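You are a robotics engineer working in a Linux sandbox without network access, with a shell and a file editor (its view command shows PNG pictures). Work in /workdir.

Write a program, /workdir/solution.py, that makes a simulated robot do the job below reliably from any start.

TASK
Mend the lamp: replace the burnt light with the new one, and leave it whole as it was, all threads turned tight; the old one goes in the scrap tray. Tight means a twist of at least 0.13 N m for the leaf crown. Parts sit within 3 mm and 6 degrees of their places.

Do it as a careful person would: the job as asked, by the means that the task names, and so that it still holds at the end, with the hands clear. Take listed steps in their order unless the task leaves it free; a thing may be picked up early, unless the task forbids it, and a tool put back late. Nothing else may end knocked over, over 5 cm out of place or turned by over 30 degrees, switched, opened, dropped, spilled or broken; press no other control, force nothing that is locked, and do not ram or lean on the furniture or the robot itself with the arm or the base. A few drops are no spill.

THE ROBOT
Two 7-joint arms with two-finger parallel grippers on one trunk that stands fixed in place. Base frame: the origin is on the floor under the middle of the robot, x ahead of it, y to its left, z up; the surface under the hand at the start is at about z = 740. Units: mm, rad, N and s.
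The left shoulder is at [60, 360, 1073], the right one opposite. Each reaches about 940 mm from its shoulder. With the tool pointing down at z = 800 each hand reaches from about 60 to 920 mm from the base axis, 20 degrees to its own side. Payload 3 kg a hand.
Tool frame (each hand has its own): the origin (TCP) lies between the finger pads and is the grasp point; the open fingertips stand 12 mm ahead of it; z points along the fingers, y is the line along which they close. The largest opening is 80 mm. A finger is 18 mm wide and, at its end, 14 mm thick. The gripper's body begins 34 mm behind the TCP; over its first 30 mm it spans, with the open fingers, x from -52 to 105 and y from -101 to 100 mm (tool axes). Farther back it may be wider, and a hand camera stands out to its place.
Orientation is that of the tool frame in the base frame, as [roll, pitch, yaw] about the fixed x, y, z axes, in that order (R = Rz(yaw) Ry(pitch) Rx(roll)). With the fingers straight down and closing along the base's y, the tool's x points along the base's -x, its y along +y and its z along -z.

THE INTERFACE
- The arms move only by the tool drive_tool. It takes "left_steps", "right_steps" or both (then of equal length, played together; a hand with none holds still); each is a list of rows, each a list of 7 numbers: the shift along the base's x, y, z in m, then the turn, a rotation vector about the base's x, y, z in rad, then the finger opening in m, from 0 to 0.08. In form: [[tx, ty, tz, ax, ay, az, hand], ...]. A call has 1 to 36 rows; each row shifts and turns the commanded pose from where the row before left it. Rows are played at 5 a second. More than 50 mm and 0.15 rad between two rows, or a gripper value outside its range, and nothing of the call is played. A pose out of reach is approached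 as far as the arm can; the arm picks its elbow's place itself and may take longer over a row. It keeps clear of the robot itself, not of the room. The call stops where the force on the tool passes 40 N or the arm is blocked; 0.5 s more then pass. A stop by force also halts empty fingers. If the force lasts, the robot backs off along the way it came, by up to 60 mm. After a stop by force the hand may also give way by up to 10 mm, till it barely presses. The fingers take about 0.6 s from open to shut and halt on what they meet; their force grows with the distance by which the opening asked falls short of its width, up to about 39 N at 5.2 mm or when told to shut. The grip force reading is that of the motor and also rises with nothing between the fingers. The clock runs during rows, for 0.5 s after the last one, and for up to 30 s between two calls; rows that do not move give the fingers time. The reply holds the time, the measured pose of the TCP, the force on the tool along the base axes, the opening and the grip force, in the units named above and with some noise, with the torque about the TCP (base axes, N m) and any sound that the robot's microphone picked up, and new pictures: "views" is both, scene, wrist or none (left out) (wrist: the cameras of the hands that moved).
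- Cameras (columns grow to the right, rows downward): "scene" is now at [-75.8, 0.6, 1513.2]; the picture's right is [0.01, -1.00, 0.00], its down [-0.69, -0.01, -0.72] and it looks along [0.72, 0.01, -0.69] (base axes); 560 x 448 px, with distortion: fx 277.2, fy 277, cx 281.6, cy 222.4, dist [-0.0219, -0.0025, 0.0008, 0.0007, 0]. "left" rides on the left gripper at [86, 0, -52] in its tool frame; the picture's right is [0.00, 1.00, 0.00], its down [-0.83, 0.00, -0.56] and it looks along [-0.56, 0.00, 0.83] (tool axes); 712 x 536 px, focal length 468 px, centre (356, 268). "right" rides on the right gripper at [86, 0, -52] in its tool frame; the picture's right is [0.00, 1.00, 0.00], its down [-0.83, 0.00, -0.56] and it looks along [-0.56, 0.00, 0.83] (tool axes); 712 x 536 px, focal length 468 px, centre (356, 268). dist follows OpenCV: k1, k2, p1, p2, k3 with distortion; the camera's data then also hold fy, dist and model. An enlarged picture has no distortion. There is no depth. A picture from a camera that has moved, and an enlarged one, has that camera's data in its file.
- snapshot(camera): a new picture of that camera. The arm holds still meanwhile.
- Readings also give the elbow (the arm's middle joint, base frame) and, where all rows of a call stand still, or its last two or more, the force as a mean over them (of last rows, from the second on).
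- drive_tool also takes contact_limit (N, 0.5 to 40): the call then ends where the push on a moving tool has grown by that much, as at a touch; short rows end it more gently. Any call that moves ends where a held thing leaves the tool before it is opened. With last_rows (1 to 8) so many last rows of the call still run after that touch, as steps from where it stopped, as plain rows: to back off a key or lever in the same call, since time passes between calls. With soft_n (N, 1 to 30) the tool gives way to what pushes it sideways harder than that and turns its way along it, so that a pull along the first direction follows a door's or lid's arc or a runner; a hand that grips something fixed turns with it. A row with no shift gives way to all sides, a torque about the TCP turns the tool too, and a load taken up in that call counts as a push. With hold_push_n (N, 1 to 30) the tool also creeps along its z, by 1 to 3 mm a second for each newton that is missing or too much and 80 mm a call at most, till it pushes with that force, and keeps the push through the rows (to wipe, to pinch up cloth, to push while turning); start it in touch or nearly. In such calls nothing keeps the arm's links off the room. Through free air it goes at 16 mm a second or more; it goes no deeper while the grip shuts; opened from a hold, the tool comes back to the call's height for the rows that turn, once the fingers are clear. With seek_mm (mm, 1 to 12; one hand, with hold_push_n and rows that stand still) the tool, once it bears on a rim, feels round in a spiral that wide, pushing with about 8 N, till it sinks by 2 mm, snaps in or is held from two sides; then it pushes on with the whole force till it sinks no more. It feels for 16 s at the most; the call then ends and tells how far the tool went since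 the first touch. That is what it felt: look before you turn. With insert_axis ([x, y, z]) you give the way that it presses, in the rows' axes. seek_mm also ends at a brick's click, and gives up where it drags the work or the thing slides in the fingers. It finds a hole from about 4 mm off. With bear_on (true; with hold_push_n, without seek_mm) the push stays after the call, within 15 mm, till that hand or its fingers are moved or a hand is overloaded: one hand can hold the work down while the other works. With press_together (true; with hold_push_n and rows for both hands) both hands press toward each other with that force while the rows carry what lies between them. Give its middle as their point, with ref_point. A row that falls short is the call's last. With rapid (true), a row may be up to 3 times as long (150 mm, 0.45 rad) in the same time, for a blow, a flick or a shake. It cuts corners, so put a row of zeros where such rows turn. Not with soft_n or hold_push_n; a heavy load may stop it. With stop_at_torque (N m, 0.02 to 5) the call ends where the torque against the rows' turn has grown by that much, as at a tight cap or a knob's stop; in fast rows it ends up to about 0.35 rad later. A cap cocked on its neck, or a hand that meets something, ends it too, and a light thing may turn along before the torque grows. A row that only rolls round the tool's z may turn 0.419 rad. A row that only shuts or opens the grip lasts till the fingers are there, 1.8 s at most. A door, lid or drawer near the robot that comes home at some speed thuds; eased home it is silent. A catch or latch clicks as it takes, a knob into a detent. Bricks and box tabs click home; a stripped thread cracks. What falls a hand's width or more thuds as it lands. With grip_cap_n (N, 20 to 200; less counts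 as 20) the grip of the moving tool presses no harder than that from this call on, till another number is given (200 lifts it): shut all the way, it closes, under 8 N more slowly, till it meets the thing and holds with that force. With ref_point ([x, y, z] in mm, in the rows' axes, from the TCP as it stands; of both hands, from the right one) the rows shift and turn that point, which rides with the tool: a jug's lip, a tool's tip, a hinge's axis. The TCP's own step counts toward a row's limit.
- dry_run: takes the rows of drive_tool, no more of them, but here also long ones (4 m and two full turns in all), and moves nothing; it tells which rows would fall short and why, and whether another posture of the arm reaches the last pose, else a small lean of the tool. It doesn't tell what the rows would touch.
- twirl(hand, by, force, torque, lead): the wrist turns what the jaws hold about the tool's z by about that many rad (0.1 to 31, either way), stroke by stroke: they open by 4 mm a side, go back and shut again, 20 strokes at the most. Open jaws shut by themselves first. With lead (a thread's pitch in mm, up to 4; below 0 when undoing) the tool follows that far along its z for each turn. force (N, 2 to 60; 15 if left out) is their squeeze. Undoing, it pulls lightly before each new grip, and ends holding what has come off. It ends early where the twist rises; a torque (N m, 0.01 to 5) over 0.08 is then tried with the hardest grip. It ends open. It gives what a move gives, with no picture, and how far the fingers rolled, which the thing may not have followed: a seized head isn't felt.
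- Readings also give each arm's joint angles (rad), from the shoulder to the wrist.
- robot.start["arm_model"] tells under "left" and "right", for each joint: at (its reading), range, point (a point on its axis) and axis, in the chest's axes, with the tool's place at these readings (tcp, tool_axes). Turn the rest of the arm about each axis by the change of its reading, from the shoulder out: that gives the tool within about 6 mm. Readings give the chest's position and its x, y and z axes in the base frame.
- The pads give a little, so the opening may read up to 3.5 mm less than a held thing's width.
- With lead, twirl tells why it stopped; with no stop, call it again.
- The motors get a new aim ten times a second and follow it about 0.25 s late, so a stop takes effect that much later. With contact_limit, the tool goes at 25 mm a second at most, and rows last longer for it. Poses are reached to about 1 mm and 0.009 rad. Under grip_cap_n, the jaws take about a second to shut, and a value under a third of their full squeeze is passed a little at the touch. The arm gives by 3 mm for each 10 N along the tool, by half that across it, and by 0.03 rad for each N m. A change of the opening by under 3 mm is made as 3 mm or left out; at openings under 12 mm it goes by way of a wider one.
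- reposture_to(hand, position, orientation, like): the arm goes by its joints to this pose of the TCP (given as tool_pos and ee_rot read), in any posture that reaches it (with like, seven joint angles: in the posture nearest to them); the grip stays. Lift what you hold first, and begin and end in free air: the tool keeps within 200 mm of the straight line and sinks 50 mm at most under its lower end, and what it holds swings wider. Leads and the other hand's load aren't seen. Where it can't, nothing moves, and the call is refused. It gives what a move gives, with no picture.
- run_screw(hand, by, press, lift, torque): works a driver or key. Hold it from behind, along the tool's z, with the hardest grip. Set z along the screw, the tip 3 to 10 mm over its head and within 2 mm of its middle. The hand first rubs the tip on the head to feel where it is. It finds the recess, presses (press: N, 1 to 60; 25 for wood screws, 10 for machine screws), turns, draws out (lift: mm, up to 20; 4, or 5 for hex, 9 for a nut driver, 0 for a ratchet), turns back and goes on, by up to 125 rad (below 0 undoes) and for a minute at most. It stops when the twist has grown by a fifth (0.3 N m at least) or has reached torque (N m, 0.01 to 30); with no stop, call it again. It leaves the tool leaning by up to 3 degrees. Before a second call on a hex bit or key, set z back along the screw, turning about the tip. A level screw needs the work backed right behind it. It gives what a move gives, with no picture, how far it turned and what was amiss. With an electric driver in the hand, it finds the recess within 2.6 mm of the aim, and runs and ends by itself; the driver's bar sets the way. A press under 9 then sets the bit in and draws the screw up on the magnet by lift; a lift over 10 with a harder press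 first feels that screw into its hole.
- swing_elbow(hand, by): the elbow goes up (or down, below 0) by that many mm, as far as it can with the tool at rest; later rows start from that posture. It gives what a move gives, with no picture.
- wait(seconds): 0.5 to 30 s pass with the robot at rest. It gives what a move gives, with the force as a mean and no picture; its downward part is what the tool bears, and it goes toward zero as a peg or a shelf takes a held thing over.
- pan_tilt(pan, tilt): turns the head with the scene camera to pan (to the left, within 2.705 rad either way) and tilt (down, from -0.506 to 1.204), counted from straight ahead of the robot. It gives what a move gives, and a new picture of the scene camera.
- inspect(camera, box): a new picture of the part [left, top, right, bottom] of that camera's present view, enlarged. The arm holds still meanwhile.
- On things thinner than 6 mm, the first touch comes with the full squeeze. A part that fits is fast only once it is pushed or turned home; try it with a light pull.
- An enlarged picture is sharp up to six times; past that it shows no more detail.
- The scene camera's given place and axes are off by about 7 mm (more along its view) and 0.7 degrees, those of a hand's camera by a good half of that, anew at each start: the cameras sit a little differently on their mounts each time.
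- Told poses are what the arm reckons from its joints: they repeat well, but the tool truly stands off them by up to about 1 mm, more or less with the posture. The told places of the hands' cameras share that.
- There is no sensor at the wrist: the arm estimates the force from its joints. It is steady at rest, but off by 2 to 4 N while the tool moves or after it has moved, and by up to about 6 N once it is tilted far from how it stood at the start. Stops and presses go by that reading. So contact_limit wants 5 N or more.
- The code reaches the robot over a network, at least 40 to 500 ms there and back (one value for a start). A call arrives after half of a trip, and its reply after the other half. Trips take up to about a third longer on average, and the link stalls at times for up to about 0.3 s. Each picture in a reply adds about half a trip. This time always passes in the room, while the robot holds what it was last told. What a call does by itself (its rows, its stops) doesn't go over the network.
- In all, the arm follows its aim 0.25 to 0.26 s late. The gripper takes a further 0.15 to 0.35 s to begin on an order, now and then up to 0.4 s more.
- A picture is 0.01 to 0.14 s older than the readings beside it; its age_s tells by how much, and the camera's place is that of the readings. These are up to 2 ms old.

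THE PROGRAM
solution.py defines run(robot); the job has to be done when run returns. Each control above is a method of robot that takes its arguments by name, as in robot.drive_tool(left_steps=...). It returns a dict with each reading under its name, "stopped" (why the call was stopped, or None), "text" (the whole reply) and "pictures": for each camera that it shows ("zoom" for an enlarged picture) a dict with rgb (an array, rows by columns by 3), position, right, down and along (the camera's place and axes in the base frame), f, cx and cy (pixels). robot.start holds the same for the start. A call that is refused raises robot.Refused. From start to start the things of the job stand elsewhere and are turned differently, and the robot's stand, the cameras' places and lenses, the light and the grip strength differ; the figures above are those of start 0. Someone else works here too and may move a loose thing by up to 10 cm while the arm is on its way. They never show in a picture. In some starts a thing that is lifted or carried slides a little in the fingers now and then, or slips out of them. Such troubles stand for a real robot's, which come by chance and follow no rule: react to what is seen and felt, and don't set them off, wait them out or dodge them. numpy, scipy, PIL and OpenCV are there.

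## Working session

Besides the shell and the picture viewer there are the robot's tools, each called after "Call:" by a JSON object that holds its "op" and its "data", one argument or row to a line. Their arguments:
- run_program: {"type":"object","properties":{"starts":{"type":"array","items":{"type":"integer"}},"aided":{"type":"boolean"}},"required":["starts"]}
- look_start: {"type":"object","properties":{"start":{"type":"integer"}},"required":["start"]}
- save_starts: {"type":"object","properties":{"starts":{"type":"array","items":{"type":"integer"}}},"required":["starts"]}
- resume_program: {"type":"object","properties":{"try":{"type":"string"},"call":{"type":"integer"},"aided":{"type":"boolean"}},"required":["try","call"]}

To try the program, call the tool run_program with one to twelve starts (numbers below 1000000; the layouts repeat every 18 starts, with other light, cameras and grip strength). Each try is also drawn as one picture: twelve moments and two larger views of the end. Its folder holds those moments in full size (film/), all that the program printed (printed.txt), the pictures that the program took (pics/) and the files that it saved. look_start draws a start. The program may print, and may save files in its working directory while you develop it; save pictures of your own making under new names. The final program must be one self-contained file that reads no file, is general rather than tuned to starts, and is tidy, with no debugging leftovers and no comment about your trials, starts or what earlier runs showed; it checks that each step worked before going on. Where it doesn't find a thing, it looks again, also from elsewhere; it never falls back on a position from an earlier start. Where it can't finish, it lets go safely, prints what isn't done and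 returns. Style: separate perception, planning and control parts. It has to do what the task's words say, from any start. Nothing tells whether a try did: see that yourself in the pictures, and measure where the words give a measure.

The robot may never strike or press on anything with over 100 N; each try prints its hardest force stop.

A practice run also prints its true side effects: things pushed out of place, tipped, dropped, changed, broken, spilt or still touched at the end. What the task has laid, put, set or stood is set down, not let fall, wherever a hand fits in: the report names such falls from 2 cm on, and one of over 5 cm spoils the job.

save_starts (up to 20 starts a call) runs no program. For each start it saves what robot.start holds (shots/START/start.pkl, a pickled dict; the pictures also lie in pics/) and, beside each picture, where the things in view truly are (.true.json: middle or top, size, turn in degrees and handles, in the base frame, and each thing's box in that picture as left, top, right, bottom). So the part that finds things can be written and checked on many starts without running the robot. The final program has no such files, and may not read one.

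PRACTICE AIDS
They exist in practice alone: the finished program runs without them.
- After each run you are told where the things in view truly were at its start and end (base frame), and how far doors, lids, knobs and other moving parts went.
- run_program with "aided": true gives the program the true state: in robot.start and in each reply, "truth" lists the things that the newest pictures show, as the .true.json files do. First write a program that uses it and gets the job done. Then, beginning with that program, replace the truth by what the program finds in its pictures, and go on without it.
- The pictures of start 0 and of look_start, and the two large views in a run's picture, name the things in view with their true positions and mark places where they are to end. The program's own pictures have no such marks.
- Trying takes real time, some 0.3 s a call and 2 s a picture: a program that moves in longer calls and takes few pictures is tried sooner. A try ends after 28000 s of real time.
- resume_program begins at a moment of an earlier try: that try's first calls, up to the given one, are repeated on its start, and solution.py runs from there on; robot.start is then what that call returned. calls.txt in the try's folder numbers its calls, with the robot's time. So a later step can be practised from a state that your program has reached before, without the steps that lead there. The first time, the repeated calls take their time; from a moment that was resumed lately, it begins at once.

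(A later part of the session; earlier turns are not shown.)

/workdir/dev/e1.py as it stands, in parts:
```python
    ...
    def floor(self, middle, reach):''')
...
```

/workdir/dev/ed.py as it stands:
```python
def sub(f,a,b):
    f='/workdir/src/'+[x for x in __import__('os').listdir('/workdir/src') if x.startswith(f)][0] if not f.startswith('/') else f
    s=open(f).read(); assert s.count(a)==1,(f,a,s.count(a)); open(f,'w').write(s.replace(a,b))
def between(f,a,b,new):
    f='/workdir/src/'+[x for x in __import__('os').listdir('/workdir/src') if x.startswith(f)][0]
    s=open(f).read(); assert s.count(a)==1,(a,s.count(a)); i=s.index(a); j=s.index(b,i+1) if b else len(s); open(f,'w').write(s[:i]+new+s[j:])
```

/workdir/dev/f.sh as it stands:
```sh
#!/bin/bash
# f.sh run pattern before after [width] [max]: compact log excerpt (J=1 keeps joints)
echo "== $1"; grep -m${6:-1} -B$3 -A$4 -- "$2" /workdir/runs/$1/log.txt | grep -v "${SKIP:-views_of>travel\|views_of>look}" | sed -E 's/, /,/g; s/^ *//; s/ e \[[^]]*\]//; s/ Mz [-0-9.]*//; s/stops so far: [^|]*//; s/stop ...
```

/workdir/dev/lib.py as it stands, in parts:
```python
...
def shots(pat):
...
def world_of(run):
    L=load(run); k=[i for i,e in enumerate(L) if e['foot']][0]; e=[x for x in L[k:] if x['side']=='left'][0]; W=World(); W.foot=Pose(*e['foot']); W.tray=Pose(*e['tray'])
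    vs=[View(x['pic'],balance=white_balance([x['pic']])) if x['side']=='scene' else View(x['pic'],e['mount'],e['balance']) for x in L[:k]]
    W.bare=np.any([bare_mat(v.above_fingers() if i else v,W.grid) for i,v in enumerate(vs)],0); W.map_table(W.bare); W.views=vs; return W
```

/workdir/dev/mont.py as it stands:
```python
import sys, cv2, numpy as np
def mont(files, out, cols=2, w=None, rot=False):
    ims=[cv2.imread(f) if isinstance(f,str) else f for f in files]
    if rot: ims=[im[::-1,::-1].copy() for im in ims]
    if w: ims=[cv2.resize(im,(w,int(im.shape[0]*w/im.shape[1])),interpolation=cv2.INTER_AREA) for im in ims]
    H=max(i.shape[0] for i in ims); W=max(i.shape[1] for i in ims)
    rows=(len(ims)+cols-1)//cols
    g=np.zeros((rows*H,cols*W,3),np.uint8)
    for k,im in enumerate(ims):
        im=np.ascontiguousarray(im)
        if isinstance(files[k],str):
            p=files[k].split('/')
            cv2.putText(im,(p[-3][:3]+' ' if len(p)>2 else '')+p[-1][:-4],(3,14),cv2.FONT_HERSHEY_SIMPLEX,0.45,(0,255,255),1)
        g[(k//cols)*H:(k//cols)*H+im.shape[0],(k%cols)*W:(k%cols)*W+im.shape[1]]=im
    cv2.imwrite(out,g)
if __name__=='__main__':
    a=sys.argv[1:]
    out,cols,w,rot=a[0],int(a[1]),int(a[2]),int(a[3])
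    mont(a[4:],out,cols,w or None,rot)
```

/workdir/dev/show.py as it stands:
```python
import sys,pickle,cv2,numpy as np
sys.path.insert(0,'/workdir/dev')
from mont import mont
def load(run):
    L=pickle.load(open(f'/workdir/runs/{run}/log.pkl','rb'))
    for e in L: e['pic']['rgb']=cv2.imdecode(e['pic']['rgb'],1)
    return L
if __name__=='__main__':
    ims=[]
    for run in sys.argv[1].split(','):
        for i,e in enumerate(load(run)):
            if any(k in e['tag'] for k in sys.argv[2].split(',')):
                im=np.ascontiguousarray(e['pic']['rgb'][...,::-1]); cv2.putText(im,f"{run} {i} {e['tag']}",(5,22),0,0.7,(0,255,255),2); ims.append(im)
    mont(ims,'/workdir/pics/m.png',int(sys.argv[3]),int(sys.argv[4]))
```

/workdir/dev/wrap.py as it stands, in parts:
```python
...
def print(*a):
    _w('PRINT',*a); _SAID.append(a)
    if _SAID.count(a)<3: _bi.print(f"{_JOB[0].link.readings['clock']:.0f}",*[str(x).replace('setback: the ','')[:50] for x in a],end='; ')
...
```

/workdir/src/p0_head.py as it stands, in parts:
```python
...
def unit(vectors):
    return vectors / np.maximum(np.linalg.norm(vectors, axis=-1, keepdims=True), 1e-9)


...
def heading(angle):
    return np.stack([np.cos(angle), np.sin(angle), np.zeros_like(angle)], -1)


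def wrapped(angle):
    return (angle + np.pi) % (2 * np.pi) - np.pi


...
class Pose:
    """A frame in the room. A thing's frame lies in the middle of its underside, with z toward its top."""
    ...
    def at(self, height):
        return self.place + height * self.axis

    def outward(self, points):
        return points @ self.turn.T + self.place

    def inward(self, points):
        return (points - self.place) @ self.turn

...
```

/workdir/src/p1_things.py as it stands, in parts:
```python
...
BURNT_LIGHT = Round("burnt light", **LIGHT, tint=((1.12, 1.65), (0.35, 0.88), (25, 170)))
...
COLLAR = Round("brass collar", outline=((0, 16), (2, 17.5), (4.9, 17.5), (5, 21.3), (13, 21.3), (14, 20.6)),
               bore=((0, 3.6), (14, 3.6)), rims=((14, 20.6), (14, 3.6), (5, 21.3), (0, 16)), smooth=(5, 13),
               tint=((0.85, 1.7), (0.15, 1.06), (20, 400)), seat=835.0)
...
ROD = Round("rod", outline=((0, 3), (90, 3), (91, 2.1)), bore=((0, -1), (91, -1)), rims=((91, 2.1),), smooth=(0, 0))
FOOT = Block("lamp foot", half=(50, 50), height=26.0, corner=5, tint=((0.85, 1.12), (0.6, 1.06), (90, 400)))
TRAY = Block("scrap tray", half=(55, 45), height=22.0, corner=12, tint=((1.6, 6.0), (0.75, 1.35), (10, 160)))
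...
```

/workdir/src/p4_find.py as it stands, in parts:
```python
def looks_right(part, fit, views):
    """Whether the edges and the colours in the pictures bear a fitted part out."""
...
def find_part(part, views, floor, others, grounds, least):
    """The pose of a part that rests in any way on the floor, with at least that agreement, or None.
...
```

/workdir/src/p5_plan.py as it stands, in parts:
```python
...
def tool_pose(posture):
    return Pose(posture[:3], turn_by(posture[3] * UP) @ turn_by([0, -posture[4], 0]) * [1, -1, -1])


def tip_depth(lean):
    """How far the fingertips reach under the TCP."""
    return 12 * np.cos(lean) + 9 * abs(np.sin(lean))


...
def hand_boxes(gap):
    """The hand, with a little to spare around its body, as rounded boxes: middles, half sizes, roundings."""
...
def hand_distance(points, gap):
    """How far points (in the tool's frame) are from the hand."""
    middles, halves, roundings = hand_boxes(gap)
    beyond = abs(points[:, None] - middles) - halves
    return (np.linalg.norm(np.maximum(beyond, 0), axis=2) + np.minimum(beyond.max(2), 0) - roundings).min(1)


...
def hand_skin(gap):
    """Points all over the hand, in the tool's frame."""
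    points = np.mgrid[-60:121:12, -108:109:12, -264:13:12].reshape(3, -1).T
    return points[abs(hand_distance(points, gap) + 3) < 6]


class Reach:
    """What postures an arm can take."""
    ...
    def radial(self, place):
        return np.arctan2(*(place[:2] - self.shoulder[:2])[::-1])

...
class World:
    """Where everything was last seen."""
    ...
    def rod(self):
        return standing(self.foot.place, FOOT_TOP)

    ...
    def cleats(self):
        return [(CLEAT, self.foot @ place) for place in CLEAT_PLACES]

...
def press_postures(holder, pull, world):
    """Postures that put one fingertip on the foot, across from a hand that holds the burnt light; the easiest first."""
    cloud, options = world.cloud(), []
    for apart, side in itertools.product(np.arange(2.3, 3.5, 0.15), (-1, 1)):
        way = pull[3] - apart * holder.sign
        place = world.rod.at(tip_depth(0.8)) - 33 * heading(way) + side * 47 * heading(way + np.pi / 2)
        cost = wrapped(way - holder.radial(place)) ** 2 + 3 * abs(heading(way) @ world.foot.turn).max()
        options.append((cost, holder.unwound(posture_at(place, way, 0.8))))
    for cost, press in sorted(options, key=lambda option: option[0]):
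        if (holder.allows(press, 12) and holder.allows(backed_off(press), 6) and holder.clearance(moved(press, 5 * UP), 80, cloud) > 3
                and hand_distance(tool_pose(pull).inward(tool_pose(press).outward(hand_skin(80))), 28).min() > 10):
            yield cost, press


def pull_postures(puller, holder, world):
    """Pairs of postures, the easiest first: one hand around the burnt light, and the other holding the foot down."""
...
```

View /workdir/pics/m.png

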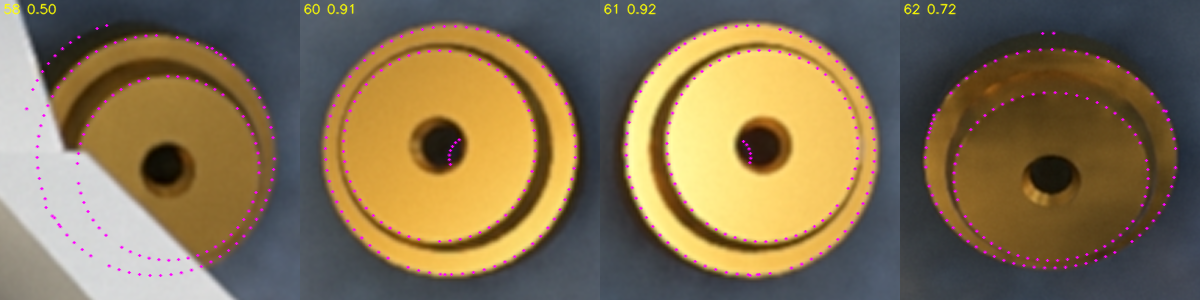

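```bash
cd /workdir; grep -B2 -A3 "SEE find_on_rod \(citrine\|frosted\)" runs/024_start44/log.txt | grep -v SEE | head -3 | cut -c1-200;  grep -B4 "SEE find_on_rod \(citrine\|new\)" runs/024_start44/log.txt | grep travel | cut -c1-220; python - <<'EOF'
import sys; sys.path.insert(0,'dev')
from lib import *
for run in ('024_start44','024_start42','024_start49'):
  for e in shots(run):
    if 'look_at_lamp' in e['tag']:
        print(run,e['i'],e['side'],e['p'],e['pic'].get('age_s'),e['tool'].inward(np.array(e['pic']['position'])),e['mount']*[1,1,1,100,100,100]); break
EOF
for r in 42 49; do grep -B1 "SEE find_on_rod" runs/024_start$r/log.txt | grep sight_foot | sed -E 's/.*ERR//; s/ z .*//' | tr '\n' ' '; echo; done;  grep "SEE find_again" runs/024_start44/log.txt | sed -E 's/.*ERR//; s/ z .*//' | tr '\n' ' '; dev/f.sh 024_start44 "didn't come out" 22 0 130 1 | grep "strain\|tug"
```

```text
#477 PIC 79 put_on>check_seat>look_at_lamp>views_of>look
#478 948 l close_in>set_opening [579.2, 230.0, 905.7] -0.24 0.62 e [0.2, -0.1, -0.0] F [0.0, -0.7, 0.4] Mz 0.21 g 75.3  Q [-0.38, 0.278, 0.461, 2.281, -2.126, -0.002, -1.232] [220.1, 385.0, 1357.0]
#480 951 l close_in>travel [704.6, 332.1, 849.6] -0.05 0.3 e [-0.3, -0.4, -0.3] F [-0.2, 0.1, 0.4] Mz 0.29 g 75.3  Q [-0.539, 0.623, 0.552, 2.016, -0.78, 0.368, -2.604] [289.1, 446.8, 1289.0]
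#430 836 l views_of>travel [580.4, 231.9, 905.5] -0.24 0.618 e [0.3, 0.1, -0.2] F [-0.2, -1.8, 1.4] Mz 0.47 g 45.9  Q [0.749, 0.281, -0.661, 2.555, -0.71, -0.344, -2.473] [204.2, 295.1, 1358.9]
#498 991 l views_of>travel [577.7, 230.3, 905.4] -0.25 0.621 e [0.1, -0.2, -0.3] F [-0.6, -2.0, -0.6] Mz 0.39 g 75.3  Q [-0.255, 0.269, 0.342, 2.257, -2.231, -0.031, -1.103] [220.9, 373.0, 1356.9]
024_start44 71 left [580.4 231.9 905.5] 0.028 [ 86.56  -0.07 -52.82] [ 1.73 -0.24 -3.17  0.02  0.1  -0.66]
024_start42 61 left [580.2 230.3 906.4] 0.029 [ 86.78  -0.09 -52.56] [-0.54  1.31  6.36 -0.48  0.53  0.22]
024_start49 16 left [580.1 232.6 905.9] 0.018 [ 86.3   -0.12 -52.88] [-1.03 -2.69  1.21  0.3   0.21 -0.38]
 [0.1, -1.4]  [-0.1, -1.7]  [-0.0, -0.6]  [-0.1, -0.6]  [0.4, -1.5] 
 [-0.0, 1.1]  [-0.2, 0.1]  [0.0, 0.0]  [-0.1, -0.1]  [-0.1, 0.3]  [-0.3, 0.3]  [-0.8, -0.5] 
 [-0.5, -0.5]  [-1.1, -2.3]  [0.2, 1.7]  [-0.3, 0.2]  [-0.4, 0.8]  [-0.1, 0.2]  [-0.1, -0.2]  [-0.7, -0.6]  [-0.9, -0.5]  [-1.3, 1.7]  [-2.2, 0.9]  [-0.1, 2.1]  [-0.8, 2.7]  [-1.4, -0.4]  [-1.1, -1.5]  [-1.2, -1.2]      SEE find_again frosted diffuser None ag [0.01] 0.1s  [-1.6, -1.7]  [-0.5, -1.8]  [-1.3, -0.1]  [0.2, -0.2]  [-1.9, -0.7]  [-1.7, -1.0]  [-0.8, -1.1]  [-0.5, -1.1]  [-0.4, -1.0]  [-0.4, -0.8]  [-1.0, -0.4]  [-1.1, -0.3]  [-2.7, -1.4] #264 550 l pull_light>strain [634.8,162.7,785.0] -1.91 0.719 F [5.7,-0.6,-16.9] g 26.4 right_still pressing with: 24
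#265 551 l pull_light>strain [634.6,163.0,785.0] -1.92 0.717 F [7.3,0.9,-22.0] g 26.0 right_still pressing with: 24
#266 553 l pull_light>strain [634.6,163.0,785.0] -1.91 0.716 F [9.4,0.1,-24.6] g 26.0 right_still pressing with: 24
#267 554 l pull_light>strain [634.4,162.9,785.1] -1.92 0.714 F [10.3,-0.1,-27.0] g 26.0 right_still pressing with: 24
#268 556 l pull_light>strain [634.5,163.0,785.4] -1.92 0.716 F [9.0,0.5,-30.7] g 26.0 right_still pressing with: 24
#269 557 l pull_light>strain [634.7,163.2,786.1] -1.91 0.714 F [9.7,-0.3,-33.0] g 26.0 right_still pressing with: 24
#270 559 l pull_light>tug [634.5,162.7,785.1] -1.92 0.714 F [5.8,-0.4,-14.9] g 26.0 right_still pressing with: 24
#271 560 l pull_light>tug [634.6,162.7,785.1] -1.92 0.715 F [-1.0,0.8,-0.9] g 26.0 right_still pressing with: 24
```

```bash
cd /workdir; grep "pull_light>\(strain\|bear_down\)\|pull_light.*TOUCH" runs/024_start44/log.txt | sed -E 's/, /,/g; s/ e \[[^]]*\]//; s/ Mz [-0-9.]*//; s/ Q .*//; s/right_still pressing with//; s/pull_light>//' | cut -c1-100 | sed -n '2,7p;14,30p'; python - <<'EOF'
import sys; sys.path.insert(0,'dev')
from lib import *
run='024_start43'; es=[e for e in shots(run) if e['i'] in(60,61)]; W=world_of(run); W.parts=es[0]['parts']
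_f=fits_near
def fits_near(part,spot,views):
    r=_f(part,spot,views); print(spot,[(f.pose.at(7).round(),round(np.degrees(f.pose.tilt)),round(f.support),round(f.agreement,2),looks_right(part,f,views[:2])) for f in r]); return r
import lib; lib.fits_near=fits_near
find_part(COLLAR,[e['view'] for e in es],W.floor(np.array([535.9,23.1,740]),45),[*W.parts.items(),*W.cleats(),(ROD,W.rod)],[(FOOT,W.foot),(TRAY,W.tray)],0.47)
EOF
```

```text
#259 540 r feel [578.1,167.6,785.5] 0.81 0.796 F [-1.2,-0.1,2.3] g 80.0 stopped in row 4 (right hand
#260 544 r bear_down [578.3,168.0,784.0] 0.81 0.817 F [-7.5,-5.5,24.1] g 80.0 : 24
#261 545 l strain [635.2,162.4,785.2] -1.92 0.717 F [1.9,-1.1,-3.8] g 26.4 : 24
#262 547 l strain [635.3,162.4,785.1] -1.92 0.719 F [3.9,-0.9,-9.4] g 26.4 : 24
#263 548 l strain [635.3,162.5,785.1] -1.91 0.719 F [4.7,-1.1,-11.8] g 26.4 : 24
#264 550 l strain [634.8,162.7,785.0] -1.91 0.719 F [5.7,-0.6,-16.9] g 26.4 : 24
#303 626 r feel [589.8,124.3,782.4] 1.62 0.801 F [0.1,-1.2,2.0] g 80.0 stopped in row 4 (right hand)
#304 630 r bear_down [593.3,125.1,780.7] 1.62 0.807 F [-0.6,-1.0,23.7] g 80.0 : 24
#305 632 l strain [634.0,161.8,784.6] -1.4 0.719 F [2.9,0.0,-4.7] g 26.4 : 24
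#306 634 l strain [634.0,161.8,784.7] -1.4 0.717 F [3.4,0.4,-10.3] g 26.4 : 24
#307 635 l strain [633.7,161.7,789.0] -1.41 0.719 F [0.4,-2.4,-1.7] g 26.4 : 24 | heard: pop
[534.9  22.1 740. ] [(array([534.,  24., 745.]), 0, 296, np.float64(0.88), np.True_), (array([534.,  24., 747.]), 180, 286, np.float64(0.86), np.True_), (array([533.,  26., 763.]), 89, 47, np.float64(0.34), np.False_)]
[534.9  50.1 740. ] [(array([533.,  30., 747.]), 0, 31, np.float64(0.27), np.False_), (array([535.,  31., 746.]), 180, 39, np.float64(0.29), np.False_), (array([535.,  33., 761.]), 95, 23, np.float64(0.27), np.False_), (array([535.,  29., 761.]), 175, 111, np.float64(0.5), np.True_)]
```

```bash
cd /workdir; cat > dev/t_pair.py <<'EOF'
from lib import *
try: WS=pickle.load(open('dev/worlds.pkl','rb'))
except Exception:
    WS={}
    for f in sorted(glob.glob('runs/02[1234]*/log.pkl')):
        run=f.split('/')[1]; k=int(run.split('start')[1])%18
        if k not in WS:
            W=world_of(run); WS[k]=((W.foot.place,W.foot.turn),(W.tray.place,W.tray.turn),W.room,W.strangers)
    pickle.dump(WS,open('dev/worlds.pkl','wb'))
def world(k):
    W=World(); f,t,W.room,W.strangers=WS[k]; W.foot,W.tray=Pose(*f),Pose(*t); return W
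if __name__=='__main__':
  P=np.mgrid[-60:121:2,-108:109:2,-264:14:2].reshape(3,-1).T.astype(np.float32); d=np.concatenate([hand_distance(p,80) for p in np.array_split(P,30)]); P=P[abs(d+0.5)<1.01]
  for k in sorted(WS):
    W=world(k); W.parts={BURNT_LIGHT:W.rod}; t0=time.time(); ps=pull_postures(Reach('left'),Reach('right'),W); dt=time.time()-t0; s=''
    for pull,press in ps[:3]:
        d=hand_distance(tool_pose(pull).inward(tool_pose(press).outward(P)),28); c=tool_pose(press).outward(np.array([[-9,47,12],[-9,-47,12]])); c=W.foot.inward(c); c=c[np.linalg.norm(c,axis=1).argmin()]
        s+=f" | {pull[3]:.2f} {press[3]:.2f} tips {d[P[:,2]>-8].min():.1f} body {d[P[:,2]<=-8].min():.1f} lever {50-abs(c[:2]).max():.0f}"
    print(k,len(ps),f'{dt:.1f}s',s)
EOF
python dev/t_pair.py
```

```text
0 15 0.1s  | 4.37 0.83 tips 4.1 body 16.8 lever 27 | 5.07 -4.60 tips 6.7 body 12.5 lever 20 | 4.97 -4.55 tips 9.2 body 12.3 lever 20
1 23 0.2s  | 4.64 -4.88 tips 9.2 body 12.3 lever 20 | 4.74 -4.93 tips 6.7 body 4.8 lever 20 | 4.64 -4.88 tips 9.3 body 11.5 lever 20
2 23 0.2s  | 4.30 0.77 tips 4.1 body 16.8 lever 28 | 4.30 0.77 tips 4.3 body 13.5 lever 28 | 4.90 -4.76 tips 6.7 body 12.5 lever 19
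3 6 0.1s  | 4.63 -4.88 tips 9.2 body 12.3 lever 20 | 4.73 -4.78 tips 9.2 body 12.3 lever 19 | 4.73 -4.93 tips 6.7 body 4.8 lever 20
4 6 0.1s  | 4.81 -4.70 tips 9.2 body 12.3 lever 19 | 4.81 -4.70 tips 9.3 body 11.5 lever 19 | 4.71 -4.65 tips 9.8 body 9.3 lever 19
5 18 0.1s  | 4.93 -4.74 tips 6.7 body 12.5 lever 19 | 4.83 -4.69 tips 9.2 body 12.3 lever 19 | 4.23 0.70 tips 4.1 body 16.8 lever 27
6 22 0.2s  | 4.35 0.81 tips 4.1 body 16.8 lever 28 | 4.85 -4.67 tips 9.2 body 12.3 lever 19 | 4.35 0.81 tips 4.3 body 13.5 lever 28
7 15 0.1s  | 4.77 -4.89 tips 6.7 body 12.5 lever 20 | 4.67 -4.84 tips 9.2 body 12.3 lever 20 | 4.57 -4.94 tips 9.2 body 8.4 lever 20
8 25 0.2s  | 4.35 0.82 tips 4.1 body 16.8 lever 28 | 4.85 -4.67 tips 9.2 body 12.3 lever 19 | 4.35 0.82 tips 4.3 body 13.5 lever 28
9 16 0.1s  | 4.93 -4.74 tips 6.7 body 12.5 lever 19 | 4.83 -4.69 tips 9.2 body 12.3 lever 19 | 4.23 0.70 tips 4.1 body 16.8 lever 26
10 10 0.1s  | 4.91 -4.60 tips 9.2 body 12.3 lever 20 | 4.81 -4.70 tips 9.2 body 12.3 lever 19 | 4.91 -4.60 tips 9.3 body 11.5 lever 20
11 6 0.1s  | 4.63 -4.88 tips 9.2 body 12.3 lever 20 | 4.73 -4.78 tips 9.2 body 12.3 lever 19 | 4.73 -4.93 tips 6.7 body 4.8 lever 20
12 10 0.1s  | 4.76 -4.75 tips 9.2 body 12.3 lever 19 | 4.66 -4.85 tips 9.2 body 12.3 lever 20 | 4.76 -4.75 tips 9.3 body 11.5 lever 19
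13 25 0.2s  | 4.35 0.81 tips 4.1 body 16.8 lever 28 | 4.85 -4.67 tips 9.2 body 12.3 lever 19 | 4.35 0.81 tips 4.3 body 13.5 lever 28
14 8 0.1s  | 4.79 -4.73 tips 9.2 body 12.3 lever 19 | 4.69 -4.83 tips 9.2 body 12.3 lever 20 | 4.79 -4.73 tips 9.3 body 11.5 lever 19
15 10 0.1s  | 4.92 -4.60 tips 9.2 body 12.3 lever 20 | 4.82 -4.70 tips 9.2 body 12.3 lever 19 | 4.92 -4.60 tips 9.3 body 11.5 lever 20
16 6 0.1s  | 4.81 -4.70 tips 9.2 body 12.3 lever 19 | 4.81 -4.70 tips 9.3 body 11.5 lever 19 | 4.71 -4.65 tips 9.8 body 9.3 lever 19
17 21 0.2s  | 4.30 0.77 tips 4.1 body 16.8 lever 28 | 4.30 0.77 tips 4.3 body 13.5 lever 28 | 4.90 -4.76 tips 6.7 body 12.5 lever 19
```

```bash
cd /workdir/dev && cat > e1.py <<'EOF'
from ed import *
sub('p5','''    points = np.mgrid[-60:121:12, -108:109:12, -264:13:12].reshape(3, -1).T
    return points[abs(hand_distance(points, gap) + 3) < 6]
''','''    points = []
    for middle, half, rounding in zip(*hand_boxes(gap)):
        lattice = np.array(list(itertools.product(*(np.linspace(-1, 1, int(size / 5) + 2) for size in half))))
        outward = np.trunc(lattice)
        points.append((middle + half * lattice + rounding * unit(outward))[outward.any(1)])
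    return np.concatenate(points)
''')
sub('p5','''    for apart, side in itertools.product(np.arange(2.3, 3.5, 0.15), (-1, 1)):
        way = pull[3] - apart * holder.sign
        place = world.rod.at(tip_depth(0.8)) - 33 * heading(way) + side * 47 * heading(way + np.pi / 2)
        cost = wrapped(way - holder.radial(place)) ** 2 + 3 * abs(heading(way) @ world.foot.turn).max()
''','''    for apart, aside, side in itertools.product(np.arange(2.3, 3.5, 0.15), (0, -0.15, 0.15), (-1, 1)):
        way, outward = pull[3] - apart * holder.sign, heading(pull[3] + aside)
        place = world.rod.at(tip_depth(0.8)) + 33 * outward + side * 47 * heading(way + np.pi / 2)
        cost = wrapped(way - holder.radial(place)) ** 2 + 5 * abs(outward @ world.foot.turn).max()
''')
sub('p5','''hand_skin(80))), 28).min() > 10):''','''hand_skin(80))), 28).min() > 7):''')
EOF
python e1.py; cd ..; python dev/t_pair.py | cut -c1-140
```

```text
0 17 0.2s  | 4.67 0.68 tips 13.4 body 7.7 lever 19 | 4.57 0.58 tips 13.4 body 7.7 lever 20 | 5.07 -4.60 tips 8.9 body 9.4 lever 20
1 27 0.4s  | -0.65 -4.63 tips 13.4 body 7.7 lever 27 | -0.55 -4.53 tips 13.4 body 7.7 lever 25 | 4.04 0.05 tips 13.4 body 7.7 lever 28
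2 22 0.3s  | 4.60 0.62 tips 13.4 body 7.7 lever 19 | 4.50 0.52 tips 13.4 body 7.7 lever 20 | 4.40 0.57 tips 14.0 body 6.9 lever 22
3 6 0.2s  | 4.63 -4.88 tips 8.0 body 14.3 lever 20 | 4.73 -4.78 tips 8.0 body 14.3 lever 20 | 4.53 -4.83 tips 8.1 body 16.2 lever 21
4 13 0.2s  | 4.61 0.63 tips 13.4 body 7.7 lever 19 | 4.51 0.53 tips 13.4 body 7.7 lever 20 | 4.61 0.63 tips 12.8 body 13.1 lever 19
5 18 0.3s  | 4.53 0.55 tips 13.4 body 7.7 lever 20 | 4.43 0.60 tips 14.0 body 6.9 lever 21 | 4.33 0.50 tips 14.0 body 6.9 lever 23
6 22 0.2s  | 4.65 0.66 tips 13.4 body 7.7 lever 19 | 4.95 -4.72 tips 9.2 body 17.5 lever 22 | 4.55 0.71 tips 14.0 body 6.9 lever 20
7 17 0.3s  | -0.61 -4.59 tips 13.4 body 7.7 lever 26 | 4.07 0.09 tips 13.4 body 7.7 lever 27 | 4.07 0.09 tips 12.8 body 13.1 lever 27
8 25 0.3s  | 4.65 0.67 tips 13.4 body 7.7 lever 19 | 4.95 -4.72 tips 9.2 body 17.5 lever 22 | 4.55 0.72 tips 14.0 body 6.9 lever 20
9 18 0.3s  | 4.53 0.55 tips 13.4 body 7.7 lever 20 | 4.43 0.60 tips 14.0 body 6.9 lever 21 | 4.33 0.50 tips 14.0 body 6.9 lever 23
10 13 0.2s  | 4.61 0.63 tips 13.4 body 7.7 lever 19 | 4.51 0.53 tips 13.4 body 7.7 lever 20 | 4.61 0.63 tips 12.8 body 13.1 lever 19
11 6 0.2s  | 4.73 -4.93 tips 9.1 body 16.4 lever 20 | 4.63 -4.88 tips 8.0 body 14.3 lever 20 | 4.73 -4.93 tips 9.2 body 17.5 lever 20
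12 12 0.2s  | 4.46 0.48 tips 13.4 body 7.7 lever 21 | 4.36 0.53 tips 14.0 body 6.9 lever 22 | 4.26 0.43 tips 14.0 body 6.9 lever 24
13 25 0.3s  | 4.65 0.66 tips 13.4 body 7.7 lever 19 | 4.95 -4.72 tips 9.2 body 17.5 lever 22 | 4.55 0.71 tips 14.0 body 6.9 lever 20
14 8 0.2s  | 4.49 0.51 tips 13.4 body 7.7 lever 20 | 4.49 0.51 tips 12.8 body 13.1 lever 20 | 4.69 -4.83 tips 8.0 body 14.3 lever 20
15 13 0.2s  | 4.62 0.63 tips 13.4 body 7.7 lever 19 | 4.52 0.53 tips 13.4 body 7.7 lever 20 | 4.62 0.63 tips 12.8 body 13.1 lever 19
16 13 0.2s  | 4.61 0.63 tips 13.4 body 7.7 lever 19 | 4.51 0.53 tips 13.4 body 7.7 lever 20 | 4.61 0.63 tips 12.8 body 13.1 lever 19
17 22 0.3s  | 4.60 0.62 tips 13.4 body 7.7 lever 19 | 4.50 0.52 tips 13.4 body 7.7 lever 20 | 4.40 0.57 tips 14.0 body 6.9 lever 22
```

```bash
cd /workdir && ls && wc -l src/*.py && cat dev/build.sh && cat src/p0_head.py src/p1_things.py
```

```text
__pycache__
dev
pics
runs
shots
solution.py
src
start0
   84 src/p0_head.py
  125 src/p1_things.py
  209 src/p2_view.py
  102 src/p3_fit.py
  184 src/p4_find.py
  488 src/p5_plan.py
  215 src/p6_arm.py
  503 src/p7_job.py
 1910 total
#!/bin/bash
# build.sh [extra files...]: no args = clean final file; "dev" adds the logging wrapper
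cd /workdir; cat src/p*.py > solution.py
if [ "$1" = dev ]; then shift; cat dev/wrap.py "$@" >> solution.py; fi
python -m py_compile solution.py && wc -l solution.py; python -m pyflakes solution.py 2>/dev/null
"""Mend the pineapple lamp: take it apart, swap the ring light, rebuild it and tighten the crown.

The file has four parts: what is known of the things, perception (pictures to poses), planning
(poses to hand postures and paths) and control (the robot calls and the job itself).
Lengths are in mm, angles in rad, forces in N, all in the base frame unless said otherwise.
"""
import copy
import itertools
from contextlib import suppress
from dataclasses import dataclass, field
from functools import cached_property, lru_cache, partial

import cv2
import numpy as np
from scipy.optimize import least_squares
from scipy.spatial.transform import Rotation

UP = np.array([0.0, 0.0, 1.0])
TABLE_Z = 740.0
FOOT_TOP = 768.0
ROD_TOP = 859.0


def unit(vectors):
    return vectors / np.maximum(np.linalg.norm(vectors, axis=-1, keepdims=True), 1e-9)


def turn_by(vector):
    return Rotation.from_rotvec(vector).as_matrix()


def heading(angle):
    return np.stack([np.cos(angle), np.sin(angle), np.zeros_like(angle)], -1)


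def wrapped(angle):
    return (angle + np.pi) % (2 * np.pi) - np.pi


def swing(start, end):
    """The least turn that takes one direction to another, as a rotation vector."""
    cross = np.cross(start, end)
    return unit(cross) * np.arctan2(np.linalg.norm(cross), start @ end)


@dataclass(frozen=True, eq=False)
class Pose:
    """A frame in the room. A thing's frame lies in the middle of its underside, with z toward its top."""
    place: np.ndarray
    turn: np.ndarray = field(default_factory=lambda: np.eye(3))

    @property
    def axis(self):
        return self.turn[:, 2]

    @property
    def tilt(self):
        return np.arccos(np.clip(self.axis[2], -1, 1))

    def at(self, height):
        return self.place + height * self.axis

    def outward(self, points):
        return points @ self.turn.T + self.place

    def inward(self, points):
        return (points - self.place) @ self.turn

    def __matmul__(self, inner):
        return Pose(self.outward(inner.place), self.turn @ inner.turn)

    def inverse(self):
        return Pose(self.inward(np.zeros(3)), self.turn.T)

    def shifted(self, shift):
        return Pose(self.place + shift, self.turn)

    def turned(self, vector, pivot):
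        turn = turn_by(vector)
        return Pose(pivot + turn @ (self.place - pivot), turn @ self.turn)


def standing(xy, z, yaw=0.0):
    return Pose(np.array([xy[0], xy[1], z], float), turn_by(yaw * UP))


# ======================================================================================
# The things
# ======================================================================================

@dataclass(frozen=True, eq=False)
class Round:
    """A turned shape. Its corners are (height, radius) pairs."""
    name: str
    outline: tuple      # corners of the outer wall, from the bottom up
    bore: tuple         # corners of the inner wall
    rims: tuple         # the circles that show as edges in a picture
    smooth: tuple       # the (low, high) stretch of the outer wall whose sides show as clean edges
    tint: tuple = ()    # its colours, as ranges of red / green, blue / green and green
    seat: float = FOOT_TOP      # the height of its underside in the whole lamp

    @property
    def height(self):
        return self.outline[-1][0]

    @property
    def radius(self):
        return max(radius for _, radius in self.outline)

    def radius_at(self, height):
        return np.interp(height, *zip(*self.outline))

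    @cached_property
    def skin(self):
        """Points all over its outer wall."""
        heights = np.linspace(0, self.height, int(self.height / 9) + 2)
        ring = heading(np.linspace(0, 2 * np.pi, int(self.radius) + 2, endpoint=False))
        return (self.radius_at(heights)[:, None, None] * ring + heights[:, None, None] * UP).reshape(-1, 3)

    def hides(self, points, eye, slack=0.2):
        """Which points its material hides from an eye (all in its own frame)."""
        toward, span = unit(eye - points), np.hypot(self.height / 2, self.radius)
        nearest = ((self.height / 2 * UP - points) * toward).sum(-1)
        sight = points + np.maximum(nearest + np.arange(-span, span, 0.8)[:, None], 0.4)[..., None] * toward
        radius, height = np.hypot(sight[..., 0], sight[..., 1]), sight[..., 2]
        return ((height > slack) & (height < self.height - slack) & (radius < self.radius_at(height) - slack)
                & (radius > np.interp(height, *zip(*self.bore)) + slack)).any(0)

    def edges(self, eye):
        """Points on the edges that an eye sees, and the edges' directions (all in its own frame)."""
        points, directions = [], []
        for height, radius in self.rims:
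            angles = np.linspace(0, 2 * np.pi, int(18 + 2.5 * radius), endpoint=False)
            points.append(radius * heading(angles) + height * UP)
            directions.append(heading(angles + np.pi / 2))
        for side in (-1, 1):
            heights = np.arange(self.smooth[0] + 1.0, self.smooth[1], 1.6)
            radii = self.radius_at(heights)
            slopes = self.radius_at(heights + 0.5) - self.radius_at(heights - 0.5)
            cosines = (radii + slopes * (eye[2] - heights)) / max(np.hypot(*eye[:2]), 1e-6)
            outward = heading(np.arctan2(eye[1], eye[0]) + side * np.arccos(np.clip(cosines, -1, 1)))
            grazed = np.abs(cosines) < 0.9
            points.append((radii[:, None] * outward + heights[:, None] * UP)[grazed])
            directions.append((slopes[:, None] * outward + UP)[grazed])
        points, directions = np.concatenate(points), np.concatenate(directions)
        apparent = np.linalg.norm(np.cross(unit(directions), unit(eye - points)), axis=1)
        seen = np.diff(np.floor(np.cumsum(apparent)), prepend=0) > 0      # evenly spaced as the eye sees them
        seen[seen] = ~self.hides(points[seen], eye)
        return points[seen], directions[seen]


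@dataclass(frozen=True, eq=False)
class Block:
    """A box, known in pictures by the outline of its top."""
    name: str
    half: tuple
    height: float
    corner: float
    tint: tuple

    @cached_property
    def skin(self):
        """Its corners."""
        return np.array(list(itertools.product((-1, 1), (-1, 1), (0, 1)))) * (*self.half, self.height)

    def covers(self, points, margin=0.0):
        """Which points (in its own frame) lie over or under it."""
        return (np.abs(points[..., :2]) <= np.add(self.half, margin)).all(-1)

    def edges(self, eye=None):
        points, directions = [], []
        for along, side in itertools.product((0, 1), (-1, 1)):
            direction, outward = np.eye(3)[along], side * np.eye(3)[1 - along]
            steps = np.linspace(-1, 1, 24)[:, None] * (self.half[along] - self.corner)
            points.append(steps * direction + self.half[1 - along] * outward + self.height * UP)
            directions.append(np.tile(direction, (24, 1)))
        return np.concatenate(points), np.concatenate(directions)


MAT_TINT = ((0.66, 0.97), (1.1, 1.5), (20, 220))
WHITE = ((0.83, 1.08), (0.89, 1.12), (85, 400))
LIGHT = dict(outline=((0, 14), (14, 14), (15, 13)), bore=((0, 3.6), (15, 3.6)),
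             rims=((14, 14), (15, 13), (15, 3.6), (0, 14), (0, 3.7)), smooth=(0, 14))
NEW_LIGHT = Round("new light", **LIGHT, tint=WHITE)
BURNT_LIGHT = Round("burnt light", **LIGHT, tint=((1.12, 1.65), (0.35, 0.88), (25, 170)))
DIFFUSER = Round("frosted diffuser", outline=((0, 17.3), (58.5, 17.3), (61, 15.5)),
                 bore=((0, 15), (58, 15), (58.1, 3.7), (61, 3.7)),
                 rims=((58.5, 17.3), (61, 15.5), (61, 3.7), (0, 17.3), (0, 15)), smooth=(0, 58),
                 tint=WHITE)
SHADE = Round("citrine shade",
              outline=((0, 21.7), (8, 25.8), (16, 27.3), (32, 28.6), (40, 28.6), (56, 27.1), (64, 25.4), (72, 21.7)),
              bore=((0, 19.4), (72, 19.4)), rims=((72, 21.7), (72, 19.4), (0, 21.7), (0, 19.4)), smooth=(0, 0),
              tint=((0.98, 2.0), (0.0, 0.66), (18, 400)))
COLLAR = Round("brass collar", outline=((0, 16), (2, 17.5), (4.9, 17.5), (5, 21.3), (13, 21.3), (14, 20.6)),
               bore=((0, 3.6), (14, 3.6)), rims=((14, 20.6), (14, 3.6), (5, 21.3), (0, 16)), smooth=(5, 13),
               tint=((0.85, 1.7), (0.15, 1.06), (20, 400)), seat=835.0)
CROWN = Round("leaf crown", outline=((0, 12.9), (13.6, 12.9), (14, 10.5), (32, 11.5), (45, 2)),
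              bore=((0, 3), (12, 3), (12.1, -1), (45, -1)), rims=((0, 12.9), (13.6, 12.9), (0, 3.5)), smooth=(0, 13),
              tint=((0.0, 0.68), (0.0, 0.92), (14, 200)), seat=849.0)
ROD = Round("rod", outline=((0, 3), (90, 3), (91, 2.1)), bore=((0, -1), (91, -1)), rims=((91, 2.1),), smooth=(0, 0))
FOOT = Block("lamp foot", half=(50, 50), height=26.0, corner=5, tint=((0.85, 1.12), (0.6, 1.06), (90, 400)))
TRAY = Block("scrap tray", half=(55, 45), height=22.0, corner=12, tint=((1.6, 6.0), (0.75, 1.35), (10, 160)))
CLEAT = Block("cleat", half=(7, 43), height=14.0, corner=0, tint=())
CLEAT_PLACES = [standing(58 * heading(way), 0, way) for way in np.arange(4) * np.pi / 2]      # in the foot's frame
STACK = (DIFFUSER, SHADE, COLLAR, CROWN)        # what goes on the rod after the light, in that order
TRAY_FLOOR = 744.0
LED_RING = 8.8
THREAD_PITCH = 1.0
THREAD_LENGTH = 4.0
```

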